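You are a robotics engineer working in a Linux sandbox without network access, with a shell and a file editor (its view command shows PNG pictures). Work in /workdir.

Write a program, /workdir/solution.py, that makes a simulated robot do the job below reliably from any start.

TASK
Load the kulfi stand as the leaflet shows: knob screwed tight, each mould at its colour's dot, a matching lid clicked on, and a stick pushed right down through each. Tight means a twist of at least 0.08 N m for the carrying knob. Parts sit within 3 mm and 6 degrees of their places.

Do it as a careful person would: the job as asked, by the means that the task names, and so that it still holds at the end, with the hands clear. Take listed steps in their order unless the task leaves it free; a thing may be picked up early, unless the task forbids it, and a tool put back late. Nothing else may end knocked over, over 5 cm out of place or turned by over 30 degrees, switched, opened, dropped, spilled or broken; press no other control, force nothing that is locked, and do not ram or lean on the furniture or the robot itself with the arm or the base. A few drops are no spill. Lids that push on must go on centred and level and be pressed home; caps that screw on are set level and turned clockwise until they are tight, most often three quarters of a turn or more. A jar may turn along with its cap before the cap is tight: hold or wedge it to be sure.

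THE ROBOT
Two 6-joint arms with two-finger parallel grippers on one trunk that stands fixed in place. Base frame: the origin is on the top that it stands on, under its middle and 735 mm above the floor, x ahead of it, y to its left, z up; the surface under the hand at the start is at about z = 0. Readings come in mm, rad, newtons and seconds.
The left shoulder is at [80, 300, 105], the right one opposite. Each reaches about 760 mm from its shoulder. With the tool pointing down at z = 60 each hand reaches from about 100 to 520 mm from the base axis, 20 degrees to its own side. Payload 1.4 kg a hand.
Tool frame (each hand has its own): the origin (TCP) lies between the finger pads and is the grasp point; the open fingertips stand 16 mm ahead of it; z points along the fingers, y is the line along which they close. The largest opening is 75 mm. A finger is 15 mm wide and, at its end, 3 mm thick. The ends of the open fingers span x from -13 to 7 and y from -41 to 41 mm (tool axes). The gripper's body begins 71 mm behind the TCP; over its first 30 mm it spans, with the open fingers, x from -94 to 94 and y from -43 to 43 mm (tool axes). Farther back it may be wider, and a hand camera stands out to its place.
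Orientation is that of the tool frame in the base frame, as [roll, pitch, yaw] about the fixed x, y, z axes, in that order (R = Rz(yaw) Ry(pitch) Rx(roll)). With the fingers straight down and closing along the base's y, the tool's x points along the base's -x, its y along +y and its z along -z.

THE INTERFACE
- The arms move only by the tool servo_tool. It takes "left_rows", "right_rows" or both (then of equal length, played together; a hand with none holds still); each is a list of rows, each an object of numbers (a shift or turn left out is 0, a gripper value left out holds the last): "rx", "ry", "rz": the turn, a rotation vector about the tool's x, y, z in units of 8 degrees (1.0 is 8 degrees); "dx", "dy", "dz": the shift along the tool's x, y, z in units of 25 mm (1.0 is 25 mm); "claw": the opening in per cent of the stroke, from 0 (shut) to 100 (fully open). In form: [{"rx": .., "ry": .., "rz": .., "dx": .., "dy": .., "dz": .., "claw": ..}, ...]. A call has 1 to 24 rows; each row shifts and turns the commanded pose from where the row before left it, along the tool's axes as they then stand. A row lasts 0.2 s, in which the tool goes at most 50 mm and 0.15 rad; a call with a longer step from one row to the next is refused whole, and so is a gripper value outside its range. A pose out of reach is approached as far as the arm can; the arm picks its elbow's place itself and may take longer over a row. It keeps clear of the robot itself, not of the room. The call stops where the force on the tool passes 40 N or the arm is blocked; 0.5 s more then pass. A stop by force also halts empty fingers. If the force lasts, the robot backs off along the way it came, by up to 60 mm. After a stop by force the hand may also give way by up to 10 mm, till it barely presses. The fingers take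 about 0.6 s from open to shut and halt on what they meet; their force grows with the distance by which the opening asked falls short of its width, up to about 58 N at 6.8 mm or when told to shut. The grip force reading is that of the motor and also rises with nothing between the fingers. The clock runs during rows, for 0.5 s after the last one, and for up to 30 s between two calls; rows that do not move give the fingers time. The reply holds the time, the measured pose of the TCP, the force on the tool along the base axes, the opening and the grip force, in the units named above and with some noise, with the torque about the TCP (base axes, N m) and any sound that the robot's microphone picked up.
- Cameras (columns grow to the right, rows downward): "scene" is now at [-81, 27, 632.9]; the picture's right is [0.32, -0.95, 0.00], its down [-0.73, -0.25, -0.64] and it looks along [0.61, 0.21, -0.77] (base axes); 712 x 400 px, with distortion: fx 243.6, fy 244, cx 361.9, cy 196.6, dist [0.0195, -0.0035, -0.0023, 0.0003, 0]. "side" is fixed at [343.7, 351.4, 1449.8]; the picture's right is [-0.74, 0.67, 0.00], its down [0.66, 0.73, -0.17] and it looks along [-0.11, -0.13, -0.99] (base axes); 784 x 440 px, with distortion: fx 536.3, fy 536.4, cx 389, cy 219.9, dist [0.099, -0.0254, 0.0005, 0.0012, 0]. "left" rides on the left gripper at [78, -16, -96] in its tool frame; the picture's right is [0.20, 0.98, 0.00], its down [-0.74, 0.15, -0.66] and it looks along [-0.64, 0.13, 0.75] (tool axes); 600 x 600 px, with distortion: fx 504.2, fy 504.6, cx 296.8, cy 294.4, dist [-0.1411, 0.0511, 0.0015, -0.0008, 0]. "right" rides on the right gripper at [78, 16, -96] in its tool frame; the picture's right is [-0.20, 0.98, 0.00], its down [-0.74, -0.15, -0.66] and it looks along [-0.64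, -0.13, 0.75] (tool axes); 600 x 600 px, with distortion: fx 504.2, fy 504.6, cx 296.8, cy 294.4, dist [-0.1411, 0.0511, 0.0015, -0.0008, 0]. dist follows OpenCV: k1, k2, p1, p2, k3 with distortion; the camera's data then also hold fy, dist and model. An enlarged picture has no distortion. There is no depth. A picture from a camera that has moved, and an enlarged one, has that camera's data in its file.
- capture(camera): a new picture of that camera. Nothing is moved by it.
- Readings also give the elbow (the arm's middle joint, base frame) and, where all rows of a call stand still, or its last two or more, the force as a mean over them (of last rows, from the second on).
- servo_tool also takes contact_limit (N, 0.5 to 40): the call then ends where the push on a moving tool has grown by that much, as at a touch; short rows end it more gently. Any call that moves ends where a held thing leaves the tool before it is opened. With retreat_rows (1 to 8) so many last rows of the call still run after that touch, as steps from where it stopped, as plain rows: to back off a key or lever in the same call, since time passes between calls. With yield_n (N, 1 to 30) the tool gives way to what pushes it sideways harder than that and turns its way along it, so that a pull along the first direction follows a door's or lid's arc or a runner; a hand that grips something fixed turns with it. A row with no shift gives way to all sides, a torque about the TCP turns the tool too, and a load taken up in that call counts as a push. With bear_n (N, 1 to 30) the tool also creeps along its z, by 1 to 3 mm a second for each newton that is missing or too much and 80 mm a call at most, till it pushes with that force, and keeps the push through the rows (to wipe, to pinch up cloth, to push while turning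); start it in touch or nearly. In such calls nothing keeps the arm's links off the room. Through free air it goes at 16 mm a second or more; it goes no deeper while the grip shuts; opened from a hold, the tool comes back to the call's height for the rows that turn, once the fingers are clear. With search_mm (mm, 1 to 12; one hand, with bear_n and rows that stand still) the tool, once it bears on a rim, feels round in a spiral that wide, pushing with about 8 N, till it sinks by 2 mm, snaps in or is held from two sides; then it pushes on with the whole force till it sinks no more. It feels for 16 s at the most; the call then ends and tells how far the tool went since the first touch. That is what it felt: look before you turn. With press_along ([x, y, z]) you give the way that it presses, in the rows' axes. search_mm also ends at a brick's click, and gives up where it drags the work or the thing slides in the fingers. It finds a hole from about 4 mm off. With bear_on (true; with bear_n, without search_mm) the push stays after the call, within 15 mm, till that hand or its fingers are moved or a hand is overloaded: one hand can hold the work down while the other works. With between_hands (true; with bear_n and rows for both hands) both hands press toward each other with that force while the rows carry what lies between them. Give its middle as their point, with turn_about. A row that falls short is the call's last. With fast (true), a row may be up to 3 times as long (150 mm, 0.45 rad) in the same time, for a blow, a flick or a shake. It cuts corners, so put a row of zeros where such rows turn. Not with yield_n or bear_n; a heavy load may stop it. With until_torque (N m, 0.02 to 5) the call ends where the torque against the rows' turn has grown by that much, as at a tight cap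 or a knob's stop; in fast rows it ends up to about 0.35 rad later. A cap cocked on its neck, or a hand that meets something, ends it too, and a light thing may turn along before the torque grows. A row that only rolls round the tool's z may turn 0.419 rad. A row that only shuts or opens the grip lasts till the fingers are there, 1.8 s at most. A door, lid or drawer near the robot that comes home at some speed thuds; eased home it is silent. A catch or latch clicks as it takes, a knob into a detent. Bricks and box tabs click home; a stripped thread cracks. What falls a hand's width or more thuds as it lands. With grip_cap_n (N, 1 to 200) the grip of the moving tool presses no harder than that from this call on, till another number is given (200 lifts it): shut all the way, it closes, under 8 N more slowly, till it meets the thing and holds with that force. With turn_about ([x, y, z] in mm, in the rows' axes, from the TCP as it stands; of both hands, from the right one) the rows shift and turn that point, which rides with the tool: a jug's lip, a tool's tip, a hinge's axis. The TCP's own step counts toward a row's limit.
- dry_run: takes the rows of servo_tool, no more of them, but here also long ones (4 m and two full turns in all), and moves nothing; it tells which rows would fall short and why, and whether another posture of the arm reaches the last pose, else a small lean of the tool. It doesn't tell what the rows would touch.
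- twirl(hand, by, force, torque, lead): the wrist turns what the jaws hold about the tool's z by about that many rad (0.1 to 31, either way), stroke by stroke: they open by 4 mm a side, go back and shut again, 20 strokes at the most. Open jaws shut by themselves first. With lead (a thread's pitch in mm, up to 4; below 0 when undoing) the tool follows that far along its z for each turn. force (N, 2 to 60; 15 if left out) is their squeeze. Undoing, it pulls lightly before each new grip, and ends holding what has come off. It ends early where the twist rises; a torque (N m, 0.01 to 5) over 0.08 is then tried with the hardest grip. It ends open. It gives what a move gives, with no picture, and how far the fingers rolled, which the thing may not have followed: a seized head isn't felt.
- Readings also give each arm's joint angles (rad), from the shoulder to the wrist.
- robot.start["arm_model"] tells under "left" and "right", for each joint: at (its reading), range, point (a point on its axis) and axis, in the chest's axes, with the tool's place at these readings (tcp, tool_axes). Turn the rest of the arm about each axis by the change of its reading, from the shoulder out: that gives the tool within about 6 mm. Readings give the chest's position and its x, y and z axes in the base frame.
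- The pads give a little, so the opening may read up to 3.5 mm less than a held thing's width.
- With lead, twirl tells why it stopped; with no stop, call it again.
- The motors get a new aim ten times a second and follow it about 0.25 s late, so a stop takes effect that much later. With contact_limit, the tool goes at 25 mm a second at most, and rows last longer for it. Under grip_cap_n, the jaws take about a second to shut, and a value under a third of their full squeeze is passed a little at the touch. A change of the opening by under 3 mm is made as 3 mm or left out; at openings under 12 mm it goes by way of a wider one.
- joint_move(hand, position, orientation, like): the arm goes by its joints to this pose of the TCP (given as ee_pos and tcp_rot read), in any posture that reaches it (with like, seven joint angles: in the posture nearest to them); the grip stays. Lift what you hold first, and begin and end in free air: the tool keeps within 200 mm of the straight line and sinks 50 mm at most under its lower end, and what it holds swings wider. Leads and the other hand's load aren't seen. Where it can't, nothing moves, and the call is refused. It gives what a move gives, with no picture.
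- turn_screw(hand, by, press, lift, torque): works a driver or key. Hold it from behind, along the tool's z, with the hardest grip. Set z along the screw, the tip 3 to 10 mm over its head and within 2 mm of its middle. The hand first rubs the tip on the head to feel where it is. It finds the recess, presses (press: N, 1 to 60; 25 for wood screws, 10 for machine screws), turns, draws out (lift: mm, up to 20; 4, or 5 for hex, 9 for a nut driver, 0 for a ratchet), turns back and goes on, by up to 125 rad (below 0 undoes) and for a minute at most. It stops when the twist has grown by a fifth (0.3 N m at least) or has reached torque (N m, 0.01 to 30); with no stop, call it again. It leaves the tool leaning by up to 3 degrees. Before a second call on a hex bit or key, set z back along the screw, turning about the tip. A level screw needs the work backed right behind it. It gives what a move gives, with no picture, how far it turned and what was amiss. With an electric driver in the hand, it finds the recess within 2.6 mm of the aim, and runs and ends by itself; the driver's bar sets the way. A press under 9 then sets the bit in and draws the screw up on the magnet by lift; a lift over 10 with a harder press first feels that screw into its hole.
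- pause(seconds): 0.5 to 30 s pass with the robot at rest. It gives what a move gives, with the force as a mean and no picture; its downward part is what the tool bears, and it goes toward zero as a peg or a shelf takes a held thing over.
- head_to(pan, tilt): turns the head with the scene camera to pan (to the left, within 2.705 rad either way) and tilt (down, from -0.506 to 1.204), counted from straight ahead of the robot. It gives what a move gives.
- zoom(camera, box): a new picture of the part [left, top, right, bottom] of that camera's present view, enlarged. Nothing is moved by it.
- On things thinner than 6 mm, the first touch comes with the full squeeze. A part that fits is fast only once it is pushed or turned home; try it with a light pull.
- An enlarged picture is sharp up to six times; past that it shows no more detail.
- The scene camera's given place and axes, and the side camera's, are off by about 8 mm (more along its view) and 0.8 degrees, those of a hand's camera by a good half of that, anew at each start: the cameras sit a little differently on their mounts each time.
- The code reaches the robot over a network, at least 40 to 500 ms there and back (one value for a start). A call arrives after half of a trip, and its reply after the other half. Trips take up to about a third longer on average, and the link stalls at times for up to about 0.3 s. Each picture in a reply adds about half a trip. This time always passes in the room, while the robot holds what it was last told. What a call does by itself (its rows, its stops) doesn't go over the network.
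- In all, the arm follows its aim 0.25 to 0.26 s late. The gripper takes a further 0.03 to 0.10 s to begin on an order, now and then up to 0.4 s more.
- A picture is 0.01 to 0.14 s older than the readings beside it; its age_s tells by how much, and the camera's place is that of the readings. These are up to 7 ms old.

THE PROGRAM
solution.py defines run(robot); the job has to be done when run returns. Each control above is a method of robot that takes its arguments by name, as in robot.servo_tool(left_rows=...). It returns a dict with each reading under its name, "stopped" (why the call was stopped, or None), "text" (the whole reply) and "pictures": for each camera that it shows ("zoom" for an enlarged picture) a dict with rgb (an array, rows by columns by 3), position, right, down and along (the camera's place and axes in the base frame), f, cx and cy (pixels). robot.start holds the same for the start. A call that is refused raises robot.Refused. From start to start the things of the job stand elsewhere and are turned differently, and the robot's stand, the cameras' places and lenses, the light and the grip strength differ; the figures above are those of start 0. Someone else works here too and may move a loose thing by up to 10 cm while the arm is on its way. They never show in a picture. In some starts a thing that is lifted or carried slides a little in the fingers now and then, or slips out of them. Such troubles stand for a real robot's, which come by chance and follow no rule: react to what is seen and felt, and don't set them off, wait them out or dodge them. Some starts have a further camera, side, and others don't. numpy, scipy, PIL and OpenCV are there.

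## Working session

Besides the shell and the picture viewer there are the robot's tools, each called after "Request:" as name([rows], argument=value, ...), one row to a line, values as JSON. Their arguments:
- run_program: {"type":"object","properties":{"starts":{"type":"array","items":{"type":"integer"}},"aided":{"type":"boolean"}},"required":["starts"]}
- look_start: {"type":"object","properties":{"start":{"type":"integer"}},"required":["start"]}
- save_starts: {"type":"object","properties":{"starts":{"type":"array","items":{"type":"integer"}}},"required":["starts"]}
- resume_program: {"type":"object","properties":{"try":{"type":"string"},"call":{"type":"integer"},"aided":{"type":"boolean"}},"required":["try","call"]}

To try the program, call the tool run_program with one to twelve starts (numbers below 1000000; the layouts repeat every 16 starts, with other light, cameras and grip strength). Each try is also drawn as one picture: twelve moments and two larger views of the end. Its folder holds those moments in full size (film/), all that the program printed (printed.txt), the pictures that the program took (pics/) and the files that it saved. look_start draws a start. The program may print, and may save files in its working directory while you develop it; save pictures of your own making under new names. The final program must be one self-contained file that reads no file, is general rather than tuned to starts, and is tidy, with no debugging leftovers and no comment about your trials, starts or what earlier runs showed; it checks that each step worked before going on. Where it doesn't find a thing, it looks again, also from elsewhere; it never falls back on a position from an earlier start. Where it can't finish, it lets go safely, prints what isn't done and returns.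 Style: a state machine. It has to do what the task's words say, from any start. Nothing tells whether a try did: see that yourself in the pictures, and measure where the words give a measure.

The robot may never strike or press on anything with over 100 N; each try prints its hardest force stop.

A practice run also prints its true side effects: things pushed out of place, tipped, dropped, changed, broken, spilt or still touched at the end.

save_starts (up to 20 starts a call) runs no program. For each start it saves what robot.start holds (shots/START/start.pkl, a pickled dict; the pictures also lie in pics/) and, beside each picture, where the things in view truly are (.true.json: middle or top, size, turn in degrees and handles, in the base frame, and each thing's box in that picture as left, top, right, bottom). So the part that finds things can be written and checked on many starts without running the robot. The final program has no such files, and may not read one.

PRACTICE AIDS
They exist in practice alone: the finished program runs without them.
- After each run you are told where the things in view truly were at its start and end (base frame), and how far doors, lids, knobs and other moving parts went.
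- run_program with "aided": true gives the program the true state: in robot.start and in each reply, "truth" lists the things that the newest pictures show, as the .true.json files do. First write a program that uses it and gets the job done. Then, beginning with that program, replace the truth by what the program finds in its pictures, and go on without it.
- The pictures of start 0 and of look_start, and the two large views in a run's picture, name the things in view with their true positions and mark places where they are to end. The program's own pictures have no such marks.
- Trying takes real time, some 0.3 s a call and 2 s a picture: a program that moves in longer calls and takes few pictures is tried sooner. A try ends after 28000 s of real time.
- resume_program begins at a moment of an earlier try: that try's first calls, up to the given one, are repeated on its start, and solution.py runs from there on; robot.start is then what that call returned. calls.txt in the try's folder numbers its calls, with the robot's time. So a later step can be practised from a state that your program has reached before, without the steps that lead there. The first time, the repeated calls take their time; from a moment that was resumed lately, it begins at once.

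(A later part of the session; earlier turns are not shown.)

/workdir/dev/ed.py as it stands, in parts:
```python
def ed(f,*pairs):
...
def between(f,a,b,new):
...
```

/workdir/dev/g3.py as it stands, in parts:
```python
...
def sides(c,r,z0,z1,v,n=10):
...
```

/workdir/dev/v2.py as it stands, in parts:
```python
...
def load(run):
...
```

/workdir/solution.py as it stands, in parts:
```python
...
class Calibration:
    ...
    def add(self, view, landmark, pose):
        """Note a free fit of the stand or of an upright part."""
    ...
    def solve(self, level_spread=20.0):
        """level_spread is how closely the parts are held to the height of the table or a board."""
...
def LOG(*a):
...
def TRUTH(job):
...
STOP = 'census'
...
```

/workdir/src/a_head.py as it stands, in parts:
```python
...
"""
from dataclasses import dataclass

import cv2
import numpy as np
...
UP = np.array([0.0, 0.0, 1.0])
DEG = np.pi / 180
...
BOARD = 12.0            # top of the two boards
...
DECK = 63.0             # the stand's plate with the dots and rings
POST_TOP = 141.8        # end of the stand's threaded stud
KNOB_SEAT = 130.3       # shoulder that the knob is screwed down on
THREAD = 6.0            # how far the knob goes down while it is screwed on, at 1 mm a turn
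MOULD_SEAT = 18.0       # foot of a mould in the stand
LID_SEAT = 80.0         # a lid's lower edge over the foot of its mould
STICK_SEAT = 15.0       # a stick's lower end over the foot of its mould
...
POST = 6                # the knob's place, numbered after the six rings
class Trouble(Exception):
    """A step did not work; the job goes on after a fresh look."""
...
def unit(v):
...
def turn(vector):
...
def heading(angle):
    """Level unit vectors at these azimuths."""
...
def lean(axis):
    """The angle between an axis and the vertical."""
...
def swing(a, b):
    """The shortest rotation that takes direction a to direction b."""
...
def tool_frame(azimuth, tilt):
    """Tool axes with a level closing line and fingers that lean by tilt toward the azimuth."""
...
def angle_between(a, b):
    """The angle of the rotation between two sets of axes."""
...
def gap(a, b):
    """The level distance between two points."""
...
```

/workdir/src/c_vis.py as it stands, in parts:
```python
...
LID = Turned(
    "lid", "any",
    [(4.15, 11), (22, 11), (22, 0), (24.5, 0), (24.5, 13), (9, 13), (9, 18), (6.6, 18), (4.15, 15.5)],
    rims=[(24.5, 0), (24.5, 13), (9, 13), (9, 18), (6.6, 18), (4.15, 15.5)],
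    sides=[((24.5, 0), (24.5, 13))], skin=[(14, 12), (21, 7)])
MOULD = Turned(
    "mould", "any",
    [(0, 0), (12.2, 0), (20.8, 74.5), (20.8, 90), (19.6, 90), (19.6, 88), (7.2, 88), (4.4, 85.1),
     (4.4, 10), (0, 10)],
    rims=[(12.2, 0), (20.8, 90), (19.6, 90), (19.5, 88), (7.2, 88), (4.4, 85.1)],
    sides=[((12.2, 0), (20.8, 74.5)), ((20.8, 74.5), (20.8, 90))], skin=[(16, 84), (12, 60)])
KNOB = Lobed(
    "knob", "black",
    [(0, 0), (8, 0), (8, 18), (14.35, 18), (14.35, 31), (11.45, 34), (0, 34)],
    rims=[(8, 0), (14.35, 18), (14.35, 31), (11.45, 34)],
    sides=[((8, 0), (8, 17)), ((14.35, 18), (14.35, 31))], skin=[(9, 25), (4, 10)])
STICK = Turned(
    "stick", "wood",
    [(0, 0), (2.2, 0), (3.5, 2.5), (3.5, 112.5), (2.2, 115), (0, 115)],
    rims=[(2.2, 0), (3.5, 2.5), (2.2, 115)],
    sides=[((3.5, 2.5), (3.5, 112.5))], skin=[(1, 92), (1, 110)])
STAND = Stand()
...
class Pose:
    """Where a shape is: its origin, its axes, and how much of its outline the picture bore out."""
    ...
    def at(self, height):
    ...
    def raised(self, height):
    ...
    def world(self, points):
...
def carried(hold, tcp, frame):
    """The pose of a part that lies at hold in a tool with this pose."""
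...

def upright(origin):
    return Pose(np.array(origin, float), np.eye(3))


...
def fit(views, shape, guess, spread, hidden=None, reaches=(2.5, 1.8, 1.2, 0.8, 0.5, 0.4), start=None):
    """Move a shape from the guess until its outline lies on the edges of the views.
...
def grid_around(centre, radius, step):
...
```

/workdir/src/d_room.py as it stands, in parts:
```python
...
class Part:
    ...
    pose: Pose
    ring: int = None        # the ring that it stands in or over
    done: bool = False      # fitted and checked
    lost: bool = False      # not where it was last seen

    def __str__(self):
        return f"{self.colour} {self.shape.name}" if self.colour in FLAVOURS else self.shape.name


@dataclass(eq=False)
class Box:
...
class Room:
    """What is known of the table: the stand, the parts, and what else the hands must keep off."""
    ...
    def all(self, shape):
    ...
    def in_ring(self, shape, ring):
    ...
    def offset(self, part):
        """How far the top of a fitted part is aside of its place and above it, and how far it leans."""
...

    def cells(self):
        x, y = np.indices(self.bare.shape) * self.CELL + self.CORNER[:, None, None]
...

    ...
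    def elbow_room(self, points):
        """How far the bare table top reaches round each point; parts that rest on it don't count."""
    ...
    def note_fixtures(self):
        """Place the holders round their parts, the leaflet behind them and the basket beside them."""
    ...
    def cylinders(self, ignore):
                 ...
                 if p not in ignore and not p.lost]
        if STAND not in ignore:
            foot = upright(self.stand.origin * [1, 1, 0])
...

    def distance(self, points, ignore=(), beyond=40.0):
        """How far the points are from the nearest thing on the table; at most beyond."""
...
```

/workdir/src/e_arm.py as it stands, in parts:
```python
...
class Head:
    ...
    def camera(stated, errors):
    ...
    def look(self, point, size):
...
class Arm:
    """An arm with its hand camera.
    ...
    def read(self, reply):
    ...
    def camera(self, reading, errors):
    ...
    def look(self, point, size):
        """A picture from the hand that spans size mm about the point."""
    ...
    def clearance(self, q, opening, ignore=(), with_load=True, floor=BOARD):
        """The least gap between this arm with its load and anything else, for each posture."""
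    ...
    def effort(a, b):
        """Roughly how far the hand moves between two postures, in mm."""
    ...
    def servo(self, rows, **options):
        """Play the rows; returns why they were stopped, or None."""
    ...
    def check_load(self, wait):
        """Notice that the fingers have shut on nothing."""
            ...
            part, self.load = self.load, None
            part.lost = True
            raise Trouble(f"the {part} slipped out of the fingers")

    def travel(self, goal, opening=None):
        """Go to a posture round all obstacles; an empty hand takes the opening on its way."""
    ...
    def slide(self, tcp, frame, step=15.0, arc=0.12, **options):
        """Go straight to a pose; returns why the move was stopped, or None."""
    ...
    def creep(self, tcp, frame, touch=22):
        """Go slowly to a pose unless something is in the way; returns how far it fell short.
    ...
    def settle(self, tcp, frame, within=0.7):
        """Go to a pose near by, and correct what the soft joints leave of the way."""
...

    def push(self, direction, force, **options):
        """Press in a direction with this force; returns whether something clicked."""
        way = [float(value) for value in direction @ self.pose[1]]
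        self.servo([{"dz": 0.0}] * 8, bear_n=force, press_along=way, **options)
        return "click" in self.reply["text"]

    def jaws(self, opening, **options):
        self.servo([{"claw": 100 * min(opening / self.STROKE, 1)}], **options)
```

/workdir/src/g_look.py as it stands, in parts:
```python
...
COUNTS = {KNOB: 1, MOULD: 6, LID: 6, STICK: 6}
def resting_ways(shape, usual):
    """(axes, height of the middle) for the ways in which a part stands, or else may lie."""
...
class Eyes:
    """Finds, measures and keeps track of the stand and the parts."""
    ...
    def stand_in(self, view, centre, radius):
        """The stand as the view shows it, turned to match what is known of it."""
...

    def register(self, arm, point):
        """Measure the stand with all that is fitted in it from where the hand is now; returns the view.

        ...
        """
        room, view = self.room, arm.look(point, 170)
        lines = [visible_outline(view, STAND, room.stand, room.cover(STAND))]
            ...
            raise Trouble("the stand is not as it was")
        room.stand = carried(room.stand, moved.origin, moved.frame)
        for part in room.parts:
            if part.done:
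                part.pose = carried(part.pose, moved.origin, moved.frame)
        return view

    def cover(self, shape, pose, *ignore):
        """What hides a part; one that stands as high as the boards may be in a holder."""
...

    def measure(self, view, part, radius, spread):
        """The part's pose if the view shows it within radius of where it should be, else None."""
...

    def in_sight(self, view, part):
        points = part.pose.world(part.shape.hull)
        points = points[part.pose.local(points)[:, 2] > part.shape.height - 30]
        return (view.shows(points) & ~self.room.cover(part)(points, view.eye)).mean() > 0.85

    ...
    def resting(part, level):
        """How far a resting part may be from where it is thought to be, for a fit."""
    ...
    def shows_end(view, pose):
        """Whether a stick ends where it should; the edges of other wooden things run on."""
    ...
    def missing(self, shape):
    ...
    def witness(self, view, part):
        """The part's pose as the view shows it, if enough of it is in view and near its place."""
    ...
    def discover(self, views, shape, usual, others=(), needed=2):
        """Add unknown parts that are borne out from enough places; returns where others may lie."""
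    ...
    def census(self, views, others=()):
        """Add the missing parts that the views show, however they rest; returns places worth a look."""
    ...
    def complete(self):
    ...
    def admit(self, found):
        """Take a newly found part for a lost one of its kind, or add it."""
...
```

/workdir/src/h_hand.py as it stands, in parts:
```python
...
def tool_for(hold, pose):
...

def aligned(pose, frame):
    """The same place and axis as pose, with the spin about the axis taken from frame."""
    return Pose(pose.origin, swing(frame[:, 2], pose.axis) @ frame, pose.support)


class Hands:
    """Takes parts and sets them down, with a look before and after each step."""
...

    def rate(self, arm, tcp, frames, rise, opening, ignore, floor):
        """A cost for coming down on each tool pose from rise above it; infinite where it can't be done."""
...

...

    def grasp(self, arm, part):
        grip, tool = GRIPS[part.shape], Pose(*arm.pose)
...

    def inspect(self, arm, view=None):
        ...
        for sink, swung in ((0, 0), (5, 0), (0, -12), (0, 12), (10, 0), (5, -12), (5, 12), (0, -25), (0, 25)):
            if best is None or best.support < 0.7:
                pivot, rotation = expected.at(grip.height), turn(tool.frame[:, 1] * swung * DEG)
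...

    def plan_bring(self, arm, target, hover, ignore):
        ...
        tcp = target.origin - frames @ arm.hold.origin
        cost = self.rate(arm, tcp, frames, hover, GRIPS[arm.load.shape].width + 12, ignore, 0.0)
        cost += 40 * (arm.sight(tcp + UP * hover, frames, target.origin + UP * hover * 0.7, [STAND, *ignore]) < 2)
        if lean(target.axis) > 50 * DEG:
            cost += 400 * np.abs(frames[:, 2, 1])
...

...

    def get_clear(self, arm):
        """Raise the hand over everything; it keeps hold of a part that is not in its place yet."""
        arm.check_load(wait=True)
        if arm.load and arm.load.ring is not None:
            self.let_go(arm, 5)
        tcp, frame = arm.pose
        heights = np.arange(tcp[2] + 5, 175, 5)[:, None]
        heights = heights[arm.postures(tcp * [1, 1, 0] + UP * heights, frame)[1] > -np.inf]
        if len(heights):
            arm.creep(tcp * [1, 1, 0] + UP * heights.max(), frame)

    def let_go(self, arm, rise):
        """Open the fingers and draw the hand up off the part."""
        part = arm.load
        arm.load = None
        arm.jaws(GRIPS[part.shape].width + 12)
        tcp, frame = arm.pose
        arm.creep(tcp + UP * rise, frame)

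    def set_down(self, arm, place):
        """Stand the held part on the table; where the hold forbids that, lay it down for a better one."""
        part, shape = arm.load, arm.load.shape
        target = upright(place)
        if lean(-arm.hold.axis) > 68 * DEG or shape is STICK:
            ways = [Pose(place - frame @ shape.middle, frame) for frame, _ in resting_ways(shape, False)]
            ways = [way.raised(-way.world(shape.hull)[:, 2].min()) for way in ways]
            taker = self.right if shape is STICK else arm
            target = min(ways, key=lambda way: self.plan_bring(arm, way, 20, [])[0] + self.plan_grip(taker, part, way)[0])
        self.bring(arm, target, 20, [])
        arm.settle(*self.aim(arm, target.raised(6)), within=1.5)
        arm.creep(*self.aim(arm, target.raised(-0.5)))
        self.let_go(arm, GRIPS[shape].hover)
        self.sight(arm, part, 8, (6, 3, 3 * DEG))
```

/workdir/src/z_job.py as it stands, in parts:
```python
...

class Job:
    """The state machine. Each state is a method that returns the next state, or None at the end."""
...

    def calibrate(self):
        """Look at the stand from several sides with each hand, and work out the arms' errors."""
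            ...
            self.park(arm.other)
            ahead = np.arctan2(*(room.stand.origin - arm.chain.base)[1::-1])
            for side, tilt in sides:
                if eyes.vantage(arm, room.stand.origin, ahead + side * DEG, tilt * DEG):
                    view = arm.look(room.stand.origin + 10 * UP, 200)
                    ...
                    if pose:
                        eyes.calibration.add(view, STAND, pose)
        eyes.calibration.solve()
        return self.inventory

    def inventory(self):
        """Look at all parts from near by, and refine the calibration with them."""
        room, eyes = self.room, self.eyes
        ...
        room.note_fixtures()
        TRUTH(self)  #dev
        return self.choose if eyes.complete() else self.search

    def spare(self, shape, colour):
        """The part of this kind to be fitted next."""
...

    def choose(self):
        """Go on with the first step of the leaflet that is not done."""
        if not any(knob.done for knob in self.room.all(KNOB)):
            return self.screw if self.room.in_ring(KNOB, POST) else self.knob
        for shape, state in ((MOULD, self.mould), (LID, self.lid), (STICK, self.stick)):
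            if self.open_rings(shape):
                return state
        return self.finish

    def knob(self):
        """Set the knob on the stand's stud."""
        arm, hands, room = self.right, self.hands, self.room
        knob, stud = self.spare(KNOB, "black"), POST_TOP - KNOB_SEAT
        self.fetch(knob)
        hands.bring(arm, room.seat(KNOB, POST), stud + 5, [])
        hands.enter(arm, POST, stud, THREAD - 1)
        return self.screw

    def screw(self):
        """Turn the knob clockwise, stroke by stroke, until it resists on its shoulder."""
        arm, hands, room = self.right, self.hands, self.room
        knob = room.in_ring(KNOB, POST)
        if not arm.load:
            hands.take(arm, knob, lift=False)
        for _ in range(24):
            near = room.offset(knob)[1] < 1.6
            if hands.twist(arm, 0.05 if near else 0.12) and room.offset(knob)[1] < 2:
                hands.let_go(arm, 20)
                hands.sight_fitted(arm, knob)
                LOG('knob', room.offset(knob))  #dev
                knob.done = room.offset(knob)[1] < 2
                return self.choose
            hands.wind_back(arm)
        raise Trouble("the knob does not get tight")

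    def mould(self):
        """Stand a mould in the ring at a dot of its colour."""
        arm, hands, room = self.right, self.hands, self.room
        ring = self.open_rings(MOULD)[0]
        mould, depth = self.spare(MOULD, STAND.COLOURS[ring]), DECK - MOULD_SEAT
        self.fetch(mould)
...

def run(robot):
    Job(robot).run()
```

```bash
cd /workdir && grep -n -A14 -B7 "before push" runs/016_start2/log.txt | grep -v truth | cut -c1-260 | head -60; grep -E "STATE|TROUBLE" runs/016_start2/log.txt | tr '\n' ' '
```

```text
1221-524|822 hold [-0.54 -0.12 11.13] [-12.01   0.41 -56.02]
1222-524|822 centre [ 0.4  -0.54 13.02] 0.22
1223-525|824    servo r 3 {'contact_limit': 22} [339.4, -158.5, 117.0] F [1.6, 1.1, 1.8] T [-0.04, 0.02, -0.02] o 46.8 36.0  
1225-526|824 see pink lid True sup 0.85 [ 339.98 -150.74  100.26] lean 0.4 d [-0.32  0.07 -0.13]
1226-526|824 hold [-0.28  0.11 11.21] [-12.17   0.31 -55.99]
1227-526|824 entered [-0.64 -0.33  3.44]
1228:526|824 before push (0.6033238907148789, 3.437219469756993, 0.006741998252182754)
1229-527|826    servo r 8 {'bear_n': 25, 'press_along': [0.20403109866412472, -0.004994860036697471, 0.9789516648696809]} [340.6, -158.1, 113.5] F [-0.4, 0.0, 20.3] T [-0.04, 0.23, -0.01] o 46.8 35.8  heard: snap
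1232-527|826 after push False (0.9623675351962558, 0.2875442803327495, 0.05841544849301033)
1233-528|827    servo r 1  [337.3, -159.7, 82.4] F [-0.4, 0.5, 0.9] T [-0.1, 0.08, -0.01] o 60.8 0.0  
1236-529|829    servo r 8 {'contact_limit': 22} [339.4, -158.4, 112.3] F [-5.0, -3.5, -4.3] T [0.04, -0.14, 0.03] o 60.8 0.1  
1237-530|829 see register sup 0.6 [ 0.49 -0.12  0.44] lean 0.0 d [ 0.45 -0.21  0.42]
1238-530|829 see pink lid True sup 0.67 [ 342.52 -149.21   96.82] lean 2.13 d [ 0.5   0.54 -0.31]
1239-530|829 seated (1.3994523174447533, -0.43452856108178395, 0.037464660715616126)
1240-530|829 STATE choose
1241-530|829 STATE lid
1242-531|831    servo r 1  [340.2, -157.4, 139.0] F [-1.7, -1.5, -4.9] T [0.11, -0.12, 0.04] o 60.8 0.0  
--
1312-570|882 hold [-0.66 -0.09 10.65] [-11.54   0.2  -56.12]
1313-570|882 centre [ 0.24  0.22 15.62] 0.15
1314-571|883    servo r 4 {'contact_limit': 22} [340.6, -224.8, 118.3] F [0.2, 0.3, 1.0] T [-0.05, 0.04, -0.03] o 47.6 36.4  
1316-572|883 see orange lid True sup 0.88 [ 343.06 -220.4   102.1 ] lean 0.2 d [ 0.34  0.07 -0.  ]
1317-572|883 hold [-0.89  0.17 10.7 ] [-11.34   0.21 -56.16]
1318-572|883 entered [ 0.58 -0.04  5.44]
1319:572|883 before push (0.6153817224977765, 5.443273715024507, 0.0037390288845446417)
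1320-573|886    servo r 8 {'bear_n': 25, 'press_along': [0.20238870515787669, -0.0010764479555293997, 0.9793046784756585]} [338.8, -224.2, 112.2] F [-1.6, 0.3, 21.5] T [-0.22, 0.11, -0.07] o 47.7 35.7  heard: snap
1321-573|886 after push False (1.5383063242352475, -0.4505717368720674, 0.04575178976357061)
1322-574|886    servo r 1  [336.7, -225.1, 84.0] F [0.6, 0.1, 1.8] T [0.03, 0.14, 0.04] o 60.8 0.0  
1324-575|889    servo r 8 {'contact_limit': 22} [339.6, -225.2, 112.7] F [0.8, 1.1, -0.6] T [0.04, 0.01, -0.04] o 60.8 0.1  
1325-576|889 see register sup 0.43 [-0.41  0.79  1.07] lean 0.01 d [-0.5   0.65  1.07]
1326-576|889 see orange lid True sup 0.82 [ 341.77 -218.99   98.37] lean 0.08 d [0.07 0.56 2.15]
1327-576|889 seated (1.0461283205738505, 0.6445707784979007, 0.00130845281131501)
1328-576|889 STATE choose
1329-576|889 STATE lid
1330-577|890    servo r 3  [340.9, -225.3, 146.7] F [2.7, 1.4, -0.9] T [0.04, -0.09, -0.01] o 60.8 0.1  
1331-578|893    servo r 9  [228.6, -424.8, 203.9] F [2.3, -0.5, 1.9] T [-0.08, 0.06, -0.1] o 60.8 0.1  
1332-578|893 plan_grip green lid cost 45.47 tilt 12.0
1333-579|896    servo l 11  [259.1, 185.8, 76.9] F [-2.5, 2.0, -0.2] T [-0.07, -0.03, 0.04] o 63.7 0.0  
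--
1410-616|939 hold [-0.5  -0.1  11.13] [-12.1    0.03 -56.  ]
1411-616|939 centre [-0.44 -0.34 14.52] 0.11
1412-617|940    servo r 4 {'contact_limit': 22} [286.5, -125.4, 119.8] F [0.7, 0.5, 1.0] T [-0.03, 0.01, -0.03] o 46.9 35.6  
1414-618|940 see green lid True sup 0.93 [ 283.19 -116.93  101.95] lean 0.3 d [-0.4  -0.36 -0.99]
1415-618|940 hold [ 0.    0.36 12.03] [-12.25  -0.05 -55.97]
1416-618|940 entered [0.75 0.26 3.97]
1417:618|940 before push (0.7082775301016722, 3.9730918357256932, 0.004973860964076046)
1418-619|943    servo r 8 {'bear_n': 25, 'press_along': [0.21492283084505495, 0.001577384255575245, 0.9766297602676535]} [284.8, -126.3, 114.5] F [-1.8, 0.4, 22.0] T [-0.17, 0.38, 0.05] o 46.9 36.4  heard: snap
1422-619|943 after push False (1.1839687287405447, -1.1534784370591105, 0.05081640534019383)
1423-620|944    servo r 1  [283.9, -126.6, 85.6] F [1.5, 0.8, 1.7] T [-0.06, 0.16, 0.02] o 60.9 0.0  
1426-621|946    servo r 8 {'contact_limit': 22} [286.6, -125.8, 115.2] F [-2.2, -0.9, -4.4] T [0.07, -0.07, -0.05] o 60.9 0.0  
1427-622|946 see register sup 0.52 [0.36 0.02 0.59] lean 0.01 d [ 0.26 -0.23  0.58]
1428-622|946 see green lid False sup 0.0 [ 282.17 -117.18   96.84] lean 2.92 d [0. 0. 0.]
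1429-622|946 TROUBLE the green lid is not where it was
1430-622|946 STATE recover
1431-623|949    servo r 13 {'contact_limit': 22} [286.8, -125.4, 173.4] F [-4.3, -4.5, -5.2] T [0.1, -0.08, -0.01] o 60.9 0.1  
0|0 STATE survey 14|11 STATE calibrate 34|46 STATE inventory 68|84 STATE choose 68|84 STATE knob 87|123 STATE screw 208|374 STATE choose 208|374 STATE mould 257|438 STATE choose 257|438 STATE mould 304|502 STATE choose 304|502 STATE mould 350|567 STATE choose 350|567 STATE mould 396|638 STATE choose 396|638 STATE mould 441|703 STATE choose 441|703 STATE mould 486|771 STATE choose 486|771 STATE lid 530|829 STATE choose 530|829 STATE lid 576|889 STATE choose 576|889 STATE lid 622|946 TROUBLE the green lid is not where it was 622|946 STATE recover 623|949 STATE search 706|1120 STATE finish 
```

```bash
cd /workdir && cat > /tmp/e.py <<'EOF'
exec(open('/workdir/dev/ed.py').read())
ed('src/d_room.py','''    ring: int = None        # the ring that it stands in or over
    done: bool = False      # fitted and checked
    lost: bool = False      # not where it was last seen
''','''    ring: int = None        # the ring that it stands in or over
    done: bool = False      # fitted and checked
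    lost: bool = False      # not where it was last seen
    home: bool = False      # felt or heard to go home
    setbacks: int = 0       # how often a step with it has failed

    def lose(self):
        self.ring, self.done, self.lost, self.home = None, False, True, False
''','if STAND not in ignore:','if self.stand and STAND not in ignore:',
'''    def cells(self):''','''    def sits(self, part, leeway=0.0):
        """Whether a fitted part is in its place, as far as a picture can tell."""
        aside, above, leaning = self.offset(part)
        return aside < 2.9 + leeway and abs(above) < 2.4 + leeway and leaning < (5 + leeway) * DEG

    def shift_stand(self, move):
        """Move the stand, with what is fitted in it, by a rigid motion."""
        self.stand = carried(self.stand, move.origin, move.frame)
        for part in self.parts:
            if part.done:
                part.pose = carried(part.pose, move.origin, move.frame)

    def cells(self):''')
ed('src/e_arm.py','''            part.lost = True
''','''            part.lose()
''')
between('src/e_arm.py','    def push(','    def jaws(','''    def push(self, direction, force, **options):
        """Press in a direction with this force and ease off again; returns whether something snapped."""
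        way = [float(value) for value in direction @ self.pose[1]]
        self.servo([{"dz": 0.0}] * 8, bear_n=force, press_along=way, **options)
        heard = self.reply["text"].partition("heard:")[2]
        self.ease_off(direction)
        return "snap" in heard or "click" in heard

    def ease_off(self, direction):
        """End the push of the soft joints: a stop at a touch brings their aim back to where the tool is."""
        step = dict(zip(("dx", "dy", "dz"), map(float, direction @ self.pose[1] * 1.5 / 25)))
        self.servo([step] * 4, contact_limit=0.5)

''')
ed('src/g_look.py','''        room.stand = carried(room.stand, moved.origin, moved.frame)
        for part in room.parts:
            if part.done:
                part.pose = carried(part.pose, moved.origin, moved.frame)
        return view
''','''        room.shift_stand(moved)
        return view

    def relocate(self):
        """Look from the head whether the stand has been moved."""
        room = self.room
        view = self.head.look(room.stand.origin, 420)
        pose = self.stand_in(view, room.stand.origin, 130)
        if pose and (gap(pose.origin, room.stand.origin) > 6 or angle_between(pose.frame, room.stand.frame) > 5 * DEG):
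            rotation = turn(UP * np.arctan2(*(pose.frame @ room.stand.frame.T)[1::-1, 0]))
            room.shift_stand(Pose((pose.origin - rotation @ room.stand.origin) * [1, 1, 0], rotation))
''')
between('src/h_hand.py','    def rate(','    def grasp(','''    def rate(self, arm, part, tcp, frames, rise, opening, ignore, floor):
        """A cost for coming down on each tool pose from rise above it; infinite where it can't be done.

        After setbacks with the part the costs are shaken, so that the next try goes another way.
        """
        cost = arm.random.uniform(0, 40 * part.setbacks, len(tcp))
        postures, slack = zip(*(arm.postures(tcp + UP * rise * share, frames) for share in (0, 0.3, 0.65, 1)))
        slack = np.min(slack, 0)
        able = slack > -np.inf
        if able.any():
            free = np.min([arm.clearance(q[able], opening, ignore, False, floor) for q in postures], 0)
            cost[able] += np.where(free > 1, 5 * np.maximum(14 - free, 0), np.inf)
        cost += np.interp(slack, [-0.1, 0, 0.12], [180, 30, 0]) + arm.effort(postures[-1], arm.posture) / 60
        return np.where(able, cost + np.abs(postures[0][:, 5]) * 8, np.inf)

    def plan_grip(self, arm, part, pose):
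        """The cost of taking the part from a pose, the hold to aim for, and the part's pose spun to suit it."""
        grip, plans, poses = GRIPS[part.shape], [], [pose]
        floor = 0.0 if pose.at(grip.height)[2] < 24 and pose.world(part.shape.hull)[:, 2].min() < BOARD / 2 else BOARD
        pad, tilts = grip.pad, dict(zip(grip.tilts, range(0, 99, 8)))
        if lean(pose.axis) > 50 * DEG:
            pad, tilts = (0, 0, max(grip.pad[2], 19 - part.shape.radius)), LYING_TILTS
            poses += [Pose(pose.at(STICK.height), pose.frame * [1, -1, -1])] * (part.shape is STICK)
        for pose, (tilt, penalty) in product(poses, tilts.items()):
            point, axes = pose.at(grip.height), tool_frame(0, tilt * DEG).T
            hold = Pose(pad - axes[:, 2] * grip.height, axes)
            frames = pose.frame @ SPINS @ axes.T
            tcp = point - frames @ pad
            cost = self.rate(arm, part, tcp, frames, grip.hover, grip.opening, [part], floor) + penalty
            cost += 200 * np.abs(frames[:, 2, 1]) + 3 * (12 - arm.sight(tcp, frames, point, [part])).clip(0, 15)
            if floor == 0:
                tips = tcp[:, None] + np.array([[0, 1, 0], [0, -1, 0]]) * (grip.opening / 2 + 2) @ frames.mT
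                cost += 6 * (10 - self.room.elbow_room(tips).min(1).clip(0, 10))
            plans.append((cost.min(), hold, Pose(pose.origin, pose.frame @ SPINS[cost.argmin()])))
        return min(plans, key=lambda plan: plan[0])

    def glance(self, arm, part, radius, spread, view=None):
        """Measure a part afresh with the hand camera; returns whether it was seen."""
        shape = part.shape
        view = view or arm.look(part.pose.world(shape.middle), 2 * max(shape.radius, shape.height / 2.4) + 2 * radius + 25)
        pose = self.eyes.measure(view, part, radius, spread)
        if pose:
            part.pose = aligned(pose, part.pose.frame)
        return pose is not None

    def sight(self, arm, part, radius, spread):
        if not self.glance(arm, part, radius, spread):
            if part.ring is None:
                part.lose()
            raise Trouble(f"the {part} is not seen where it was")

    def glance_fitted(self, arm, part):
        """Measure a part in the stand against the stand; returns whether it was seen."""
        view = self.eyes.register(arm, part.pose.at(part.shape.height - 12))
        return self.glance(arm, part, 4, (2, 1.5, 1 * DEG) if part.done else (3, 4, 2 * DEG), view)

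    def take(self, arm, part, lift=True):
        grip = GRIPS[part.shape]
        for _ in range(3):
            cost, hold, part.pose = self.plan_grip(arm, part, part.pose)
            LOG('plan_grip', str(part), 'cost', cost, 'tilt', lean(-hold.axis) / DEG)  #dev
            if cost == np.inf:
                raise Trouble(f"the {arm.hand} hand cannot get at the {part}")
            expected = part.pose
            arm.travel(arm.postures(*tool_for(hold, expected.raised(grip.hover)))[0], grip.opening)
            self.sight(arm, part, 20, self.eyes.resting(part, 6))
            if gap(part.pose.origin, expected.origin) < 8:
                break
        arm.settle(*tool_for(hold, part.pose.raised(grip.hover * 0.7)), within=2)
        arm.creep(*tool_for(hold, part.pose))
        self.sight(arm, part, 4, self.eyes.resting(part, 2))
        tcp, frame = tool_for(hold, part.pose)
        LOG('take off', (tcp - arm.pose[0]) @ frame)  #dev
        if np.linalg.norm(tcp - arm.pose[0]) > 9:
            raise Trouble(f"the hand was stopped short of the {part}")
        arm.settle(tcp, frame, within=1)
        self.grasp(arm, part)
        if lift:
            part.ring = None
            arm.creep(tcp + UP * grip.lift, frame)
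            self.inspect(arm)

''')
ed('src/h_hand.py','best.support < 0.7:','best.support < 0.6:',
'''        cost = self.rate(arm, tcp, frames, hover, GRIPS[arm.load.shape].width + 12, ignore, 0.0)
        cost += 40 * (arm.sight(tcp + UP * hover, frames, target.origin + UP * hover * 0.7, [STAND, *ignore]) < 2)
''','''        cost = self.rate(arm, arm.load, tcp, frames, hover, GRIPS[arm.load.shape].width + 12, ignore, 0.0)
        for rise in (hover, 0):
            point = target.at(max(rise * 0.7, arm.load.shape.height - 12))
            cost += 2.5 * (18 - arm.sight(tcp + UP * rise, frames, point, [STAND, *ignore])).clip(0, 25)
''')
between('src/h_hand.py','    def get_clear(',None,'''    def get_clear(self, arm):
        """Raise the hand over everything; it keeps hold of a part that is not in its place yet."""
        arm.check_load(wait=True)
        if arm.load and arm.load.ring is not None:
            arm.ease_off(-UP)
            self.let_go(arm, 5)
        tcp, frame = arm.pose
        heights = np.arange(tcp[2] + 5, 190, 5)[:, None]
        heights = heights[arm.postures(tcp * [1, 1, 0] + UP * heights, frame)[1] > -np.inf]
        if len(heights):
            arm.creep(tcp * [1, 1, 0] + UP * heights.max(), frame)

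    def let_go(self, arm, rise):
        """Open the fingers and draw the hand up off the part."""
        part = arm.load
        arm.load = None
        arm.jaws(GRIPS[part.shape].width + 12)
        tcp, frame = arm.pose
        arm.creep(tcp + UP * rise, frame)

    def lower(self, arm, target):
        """Bring the held part down until it rests, and let go of it."""
        if arm.creep(*self.aim(arm, target)) > 4:
            arm.ease_off(-UP)
        self.let_go(arm, GRIPS[arm.load.shape].hover)

    def set_down(self, arm, place):
        """Stand the held part on the table; where the hold forbids that, lay it down for a better one."""
        part, shape = arm.load, arm.load.shape
        target = upright(place)
        if lean(-arm.hold.axis) > 68 * DEG or shape is STICK:
            ways = [Pose(place - frame @ shape.middle, frame) for frame, _ in resting_ways(shape, False)]
            ways = [way.raised(-way.world(shape.hull)[:, 2].min()) for way in ways]
            taker = self.right if shape is STICK else arm
            target = min(ways, key=lambda way: self.plan_bring(arm, way, 20, [])[0] + self.plan_grip(taker, part, way)[0])
        self.bring(arm, target, 20, [])
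        arm.settle(*self.aim(arm, target.raised(6)), within=1.5)
        self.lower(arm, target.raised(-0.5))
        self.sight(arm, part, 8, (6, 3, 3 * DEG))

    def abandon(self, arm, place):
        """Put a part down by feel alone, when it is not known how it lies in the fingers."""
        part = arm.load
        lowest = part.pose.world(part.shape.hull)[:, 2].min()
        tcp, frame = arm.pose
        azimuth = np.arctan2(*(place - arm.chain.base)[1::-1])
        axes = tool_frame(azimuth, max(lean(-frame[:, 2]), 10 * DEG))
        arm.travel(arm.postures(place + UP * (tcp[2] - lowest + 40), axes)[0])
        arm.creep(place + UP * 20, axes, touch=16)
        arm.ease_off(-UP)
        self.let_go(arm, 40)
        part.lose()


''')
ed('src/a_head.py','from dataclasses import dataclass\n','from dataclasses import dataclass\nfrom itertools import product\n')
between('src/z_job.py','class Job:','    def calibrate(','''# For each part: how high over its seat it begins to go in, how much higher it is first brought,
# and to what height it is lowered before it is worked home.
ENTRIES = {KNOB: (POST_TOP - KNOB_SEAT, 5, THREAD - 1),
           MOULD: (DECK - MOULD_SEAT, 8, 12),
           LID: (MOULD.height - LID_SEAT, 34, 4),
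           STICK: (LID_SEAT + LID.height - STICK_SEAT, 10, 60)}


class Job:
    """The state machine. Each state is a method that returns the next state, or None at the end."""

    PATIENCE = 16       # troubles after which the job is given up

    def __init__(self, robot):
        self.robot, self.room = robot, Room()
        self.left, self.right = self.arms = [Arm(robot, hand, self.room) for hand in ("left", "right")]
        self.left.other, self.right.other = self.right, self.left
        self.eyes = Eyes(robot, self.room, self.arms)
        self.hands = Hands(self.room, self.eyes)
        self.album, self.hints = [], []
        self.part = self.ring = None        # what is being fitted, and where
        self.calibrated, self.checks, self.troubles = False, 0, 0

    def run(self):
        state = self.survey
        while state:
            LOG('STATE', state.__name__)  #dev
            if state.__name__ in STOP.split(): return  #dev
            try:
                state = state()
            except (Trouble, self.robot.Refused) as trouble:
                print(f"{state.__name__}: {trouble}")
                LOG('TROUBLE', trouble)  #dev
                self.troubles += 1
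                if self.part:
                    self.part.setbacks += 1
                if self.troubles < self.PATIENCE and state != self.finish:
                    state = self.recover if self.calibrated else self.survey
                else:
                    state = self.finish if self.troubles < self.PATIENCE + 3 else self.report

    # Helpers

    def park(self, arm):
        """Hold the hand high over its own side, out of the other arm's way."""
        side = np.sign(arm.chain.base[1])
        place = arm.chain.base + heading(side * 35 * DEG) * 210 + UP * 205
        if np.linalg.norm(arm.pose[0] - place) > 20:
            arm.travel(arm.postures(place, tool_frame(side * 35 * DEG, 20 * DEG))[0])

    def free_spot(self):
        """A bare spot of the table that both hands reach."""
        places = grid_around(np.array([220.0, 20, 0]), 130, 10)
        reach = np.max([np.linalg.norm(places - arm.chain.base, axis=1) for arm in self.arms], 0)
        held = [arm.load for arm in self.arms]
        free = np.minimum(self.room.elbow_room(places), self.room.distance(places + 10 * UP, held, 80.0) - 15)
        return places[np.argmax(4 * np.minimum(free, 55) - np.maximum(reach, 340) - 0.2 * np.abs(places[:, 0] - 210))]

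    def open_rings(self, shape):
        """The places that still lack a part of this shape, the farthest first."""
        rings = [POST] if shape is KNOB else sorted(
            range(6), key=lambda ring: -gap(self.room.stand.world(STAND.rings[ring]), self.right.chain.base))
        return [ring for ring in rings if not (part := self.room.in_ring(shape, ring)) or not part.done]

    def spare(self, shape, ring):
        """The part for this place: the one that is in it, in a hand, or else nearest; None if there is none."""
        colour = STAND.COLOURS[ring] if shape.colour == "any" else shape.colour
        loose = [part for part in self.room.all(shape) if part.colour == colour and part.ring is None and not part.lost]
        held = [part for part in loose if part in (self.left.load, self.right.load)]
        return self.room.in_ring(shape, ring) or min(
            held or loose, key=lambda part: gap(part.pose.origin, self.right.chain.base), default=None)

    def beneath(self):
        """The parts that the present one goes on or through."""
        below = {LID: [MOULD], STICK: [MOULD, LID]}.get(self.part.shape, [])
        return [self.room.in_ring(shape, self.ring) for shape in below]

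    def take_hold(self):
        """Have the present part in the right hand, where it stands in its place."""
        if self.right.load is not self.part:
            self.hands.take(self.right, self.part, lift=False)

    # States

    def survey(self):
        """Find the stand and most parts with the scene camera."""
        eyes, head, room = self.eyes, self.eyes.head, self.room
        for arm in self.arms:
            tcp, frame = arm.pose
            if tcp[2] < 160:
                outward = unit((tcp - arm.chain.base) * [1, 1, 0])
                arm.slide(tcp + UP * 25, frame)
                arm.slide(tcp * [1, 1, 0] + UP * 185, turn(np.cross(outward, UP) * 14 * DEG) @ frame)
        for arm in self.arms:
            self.park(arm)
        self.robot.head_to(pan=0.2 * np.sin(2.0 * self.troubles), tilt=1.0)
        head.look(np.array([280.0, 0, 0]), 900)
        for y in (-150, 0, -300, 150):
            room.stand = room.stand or eyes.stand_in(head.look(np.array([280.0, y, DECK]), 420), (280, y), 220)
        view = room.stand and head.look(room.stand.origin, 220)
        pose = view and eyes.stand_in(view, room.stand.origin, 30)
        if not pose:
            room.stand = None
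            raise Trouble("the stand is not in sight")
        eyes.calibration.sightings = []
        eyes.calibration.add(view, STAND, pose)
        eyes.calibration.solve()
        room.note_fixtures()
        self.album = eyes.overview()
        for shape in (LID, MOULD, KNOB):
            eyes.discover(self.album, shape, usual=True, needed=1)
        room.note_fixtures()
        return self.calibrate

''')
ed('src/z_job.py','''            ahead = np.arctan2(*(room.stand.origin - arm.chain.base)[1::-1])
            for side, tilt in sides:
''','''            ahead, seen = np.arctan2(*(room.stand.origin - arm.chain.base)[1::-1]), 0
            for side, tilt in sides:
''','''                        eyes.calibration.add(view, STAND, pose)
        eyes.calibration.solve()
        return self.inventory''','''                        eyes.calibration.add(view, STAND, pose)
                        seen += 1
            if seen < len(sides) / 3:
                raise Trouble(f"the {arm.hand} hand does not see the stand")
        eyes.calibration.solve()
        return self.inventory''',
'''        TRUTH(self)  #dev
''','''        self.calibrated = True
        TRUTH(self)  #dev
''')
between('src/z_job.py','    def spare(self, shape, colour)','def run(robot)','''    def choose(self):
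        """Go on with the first step of the leaflet that is not done."""
        for shape, work in ((KNOB, self.screw), (MOULD, self.seat), (LID, self.click), (STICK, self.push)):
            for self.ring in self.open_rings(shape):
                self.part = self.spare(shape, self.ring)
                if self.part is None:
                    raise Trouble(f"a {shape.name} is missing")
                for arm in self.arms:
                    if arm.load not in (None, self.part):
                        self.hands.set_down(arm, self.free_spot())
                return self.fetch if self.part.ring is None else work
        self.part = None
        self.checks += 1
        return self.check if self.checks < 3 else self.finish

    def fetch(self):
        """Get the part into the right hand, held from above; a far or lying one is set down on the way."""
        part = self.part
        for _ in range(5):
            arm = next((arm for arm in self.arms if arm.load is part), None)
            if arm is None:
                arm = self.right if gap(part.pose.origin, self.right.chain.base) < 430 else self.left
                self.park(arm.other)
                self.hands.take(arm, part)
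            if arm is self.right and lean(-arm.hold.axis) < (65 if part.shape is STICK else 38) * DEG:
                return self.insert
            self.hands.set_down(arm, self.free_spot())
        raise Trouble(f"the {part} does not stay upright")

    def insert(self):
        """Bring the held part over its place and start it in."""
        arm, hands, part = self.right, self.hands, self.part
        mouth, hover, until = ENTRIES[part.shape]
        self.park(self.left)
        hands.bring(arm, self.room.seat(part.shape, self.ring), mouth + hover, self.beneath())
        for support in self.beneath()[-1:]:
            hands.glance_fitted(arm, support)
        hands.enter(arm, self.ring, mouth, until)
        return self.choose

    def screw(self):
        """Turn the knob clockwise, stroke by stroke, until it resists on its shoulder."""
        arm, hands, room, knob = self.right, self.hands, self.room, self.part
        self.take_hold()
        for _ in range(24):
            near = room.offset(knob)[1] < 1.6
            if hands.twist(arm, 0.05 if near else 0.12) and room.offset(knob)[1] < 2:
                knob.home = True
                hands.let_go(arm, 20)
                return self.verify
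            hands.wind_back(arm)
        raise Trouble("the knob does not get tight")

    def seat(self):
        """Stand the mould down in the middle of its ring."""
        arm, hands, seat = self.right, self.hands, self.room.seat(MOULD, self.ring)
        if arm.load is None:
            self.take_hold()
            arm.creep(arm.pose[0] + 14 * UP, arm.pose[1])
            hands.inspect(arm, self.eyes.register(arm, self.part.pose.at(45)))
            seat = self.room.seat(MOULD, self.ring)
        arm.settle(*hands.aim(arm, seat.raised(12)), within=0.8)
        hands.lower(arm, seat.raised(-3))
        self.part.home = True
        return self.verify

    def click(self):
        """Press the lid on until it snaps; one that has been pressed twice in its place is on."""
        arm, lid = self.right, self.part
        again = arm.load is None
        self.take_hold()
        for force in (25, 30):
            lid.home = arm.push(-self.room.stand.axis, force) or lid.home
            LOG('after push', lid.home, self.room.offset(lid))  #dev
            if lid.home:
                break
        lid.home = lid.home or again
        self.hands.let_go(arm, 35)
        return self.verify

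    def push(self):
        """Push the stick right down."""
        arm, hands, stick = self.right, self.hands, self.part
        self.take_hold()
        for height in (35, 8):
            if self.room.offset(stick)[1] > height:
                arm.creep(*hands.aim(arm, self.room.seat(STICK, self.ring).raised(height)))
                LOG('lowered', self.room.offset(stick))  #dev
        arm.push(-self.room.stand.axis, 15)
        LOG('after push', self.room.offset(stick))  #dev
        stick.home = True
        hands.let_go(arm, 30)
        return self.verify

    def verify(self):
        """Measure the part that was just let go, if need be from other sides."""
        arm, part = self.right, self.part
        top = part.pose.at(part.shape.height)
        outward = np.arctan2(*(top - self.room.stand.origin)[1::-1])
        for side in (None, 100, -100, 180):
            if side is None or self.eyes.vantage(arm, top, outward + side * DEG, height=top[2] + 60):
                if self.hands.glance_fitted(arm, part):
                    LOG('seated', str(part), part.home, self.room.offset(part))  #dev
                    part.done = part.home and self.room.sits(part, 0.3 * part.setbacks)
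                    if part.done:
                        return self.choose
        raise Trouble(f"the {part} is not home")

    def check(self):
        """Look the stand over from three sides, and see what is in it and what has come out of place."""
        arm, eyes, room = self.right, self.eyes, self.room
        self.park(self.left)
        ahead = np.arctan2(*(room.stand.origin - arm.chain.base)[1::-1])
        views = [eyes.register(arm, room.stand.origin + 50 * UP, 230) for side in (-50, 0, 50)
                 if eyes.vantage(arm, room.stand.origin + 50 * UP, ahead + side * DEG, 25 * DEG, 215.0)]
        eyes.audit(views)
        if not any(self.open_rings(shape) for shape in COUNTS):
            return self.finish
        return self.choose if eyes.complete() else self.search

    def recover(self):
        """Get the hands clear, and make sure of what they hold and of the stand."""
        for arm in self.arms:
            self.hands.get_clear(arm)
        for arm in self.arms:
            try:
                if arm.load:
                    self.hands.inspect(arm)
            except Trouble:
                self.park(arm.other)
                self.hands.abandon(arm, self.free_spot())
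        for arm in self.arms:
            self.park(arm)
        self.eyes.relocate()
        return self.check

    def search(self):
        """Look for missing parts with the head, and then from near by, at the likeliest places first."""
        eyes, room = self.eyes, self.room
        for arm in self.arms:
            self.park(arm)
        overview = eyes.overview()
        last = [part.pose.world(part.shape.middle) * [1, 1, 0] + 25 * UP for part in room.parts if part.lost]
        tour = [np.array([x, y, 25.0]) for x in (160, 320) for y in range(-450, 481, 155)]
        tour.sort(key=lambda place: min((gap(place, other) for other in last), default=-place[1]))
        places, visited = self.hints[:3] + eyes.census(overview)[:3] + last + tour, []
        self.hints = []
        while places and not eyes.complete():
            place = places.pop(0)
            if all(gap(place, other) > 30 for other in visited):
                visited.append(place)
                arm = self.right if place[1] < 60 else self.left
                self.park(arm.other)
                ahead = np.arctan2(*(place - arm.chain.base)[1::-1])
                views = [arm.look(place, 300) for side in (-45, 0, 45) if eyes.vantage(arm, place, ahead + side * DEG)]
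                places[:0] = eyes.census(views, overview)[:1] if views else []
        if not any(part.done for part in room.parts):
            room.note_fixtures()
        TRUTH(self)  #dev
        if not eyes.complete() and self.part is None and self.troubles > 1:
            return self.finish
        return self.choose

    def finish(self):
        """Put down what is held, and draw the hands clear."""
        for arm in self.arms:
            self.hands.get_clear(arm)
            if arm.load:
                self.hands.abandon(arm, self.free_spot())
            self.park(arm)
        return self.report

    def report(self):
        """Tell what is not done."""
        left = {shape.name: count - sum(part.done for part in self.room.all(shape)) for shape, count in COUNTS.items()}
        undone = ", ".join(f"{count} x {name}" for name, count in left.items() if count)
        print(f"Not done: {undone}." if undone else "The kulfi stand is loaded.")
        return None


''')
ed('src/g_look.py','def register(self, arm, point):','def register(self, arm, point, size=170):','arm.look(point, 170)','arm.look(point, size)',
'''    def cover(self, shape, pose, *ignore):''','''    def audit(self, views):
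        """Measure the topmost part at each place of the stand, and look for missing parts in their seats."""
        room = self.room
        for ring in range(POST + 1):
            for shape in (KNOB,) if ring == POST else (MOULD, LID, STICK):
                colour = STAND.COLOURS[ring] if shape.colour == "any" else shape.colour
                part = room.in_ring(shape, ring)
                if part is None and self.missing(shape) > 0:
                    self.look_in_seat(views, Part(shape, colour, room.seat(shape, ring), ring))
                elif part and not (shape is MOULD and room.in_ring(LID, ring)):
                    self.reassess(views, part)
                if not (part and part.done):
                    break

    def look_in_seat(self, views, part):
        """Admit a part that has fallen into its place, or part of the way."""
        seat = part.pose
        for rise in range(0, 30 if part.shape is not STICK else 90, 4):
            part.pose = seat.raised(rise)
            found = [pose for view in views if (pose := self.witness(view, part))]
            if len(found) > 1 and (part.shape is not STICK or any(self.shows_end(view, found[0]) for view in views)):
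                part.pose = max(found, key=lambda pose: pose.support)
                return self.admit(part)

    def reassess(self, views, part):
        """Measure a part in the stand; it is lost if the views should show it and don't."""
        spread = (2, 1.5, 1 * DEG) if part.done else (4, 5, 4 * DEG)
        views = [view for view in views if self.in_sight(view, part, 0.6)]
        found = [pose for view in views if (pose := self.measure(view, part, 5, spread))]
        if found:
            fits = [Part(part.shape, part.colour, aligned(pose, part.pose.frame), part.ring) for pose in found]
            best = max(fits, key=lambda fit: (self.room.sits(fit, 1), fit.pose.support))
            LOG('audit', str(part), len(found), self.room.offset(best))  #dev
            if not (part.done and self.room.sits(best, 1.5)):
                part.pose, part.done = best.pose, False
            if self.room.offset(part)[0] > 9:
                part.ring, part.home = None, False
        elif len(views) > 1 and not part.done:
            part.lose()

    def cover(self, shape, pose, *ignore):''',
'def in_sight(self, view, part):','def in_sight(self, view, part, share=0.85):','view.eye)).mean() > 0.85','view.eye)).mean() > share')
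ed('src/h_hand.py','''def aligned(pose, frame):
    """The same place and axis as pose, with the spin about the axis taken from frame."""
    return Pose(pose.origin, swing(frame[:, 2], pose.axis) @ frame, pose.support)


''','')
ed('src/c_vis.py','''def upright(origin):''','''def aligned(pose, frame):
    """The same place and axis as pose, with the spin about the axis taken from frame."""
    return Pose(pose.origin, swing(frame[:, 2], pose.axis) @ frame, pose.support)


def upright(origin):''')
EOF
python3 /tmp/e.py && python3 build.py && python3 -m pyflakes solution.py 2>&1 | head
```

```text
2109 lines
python3.13: No module named pyflakes
```

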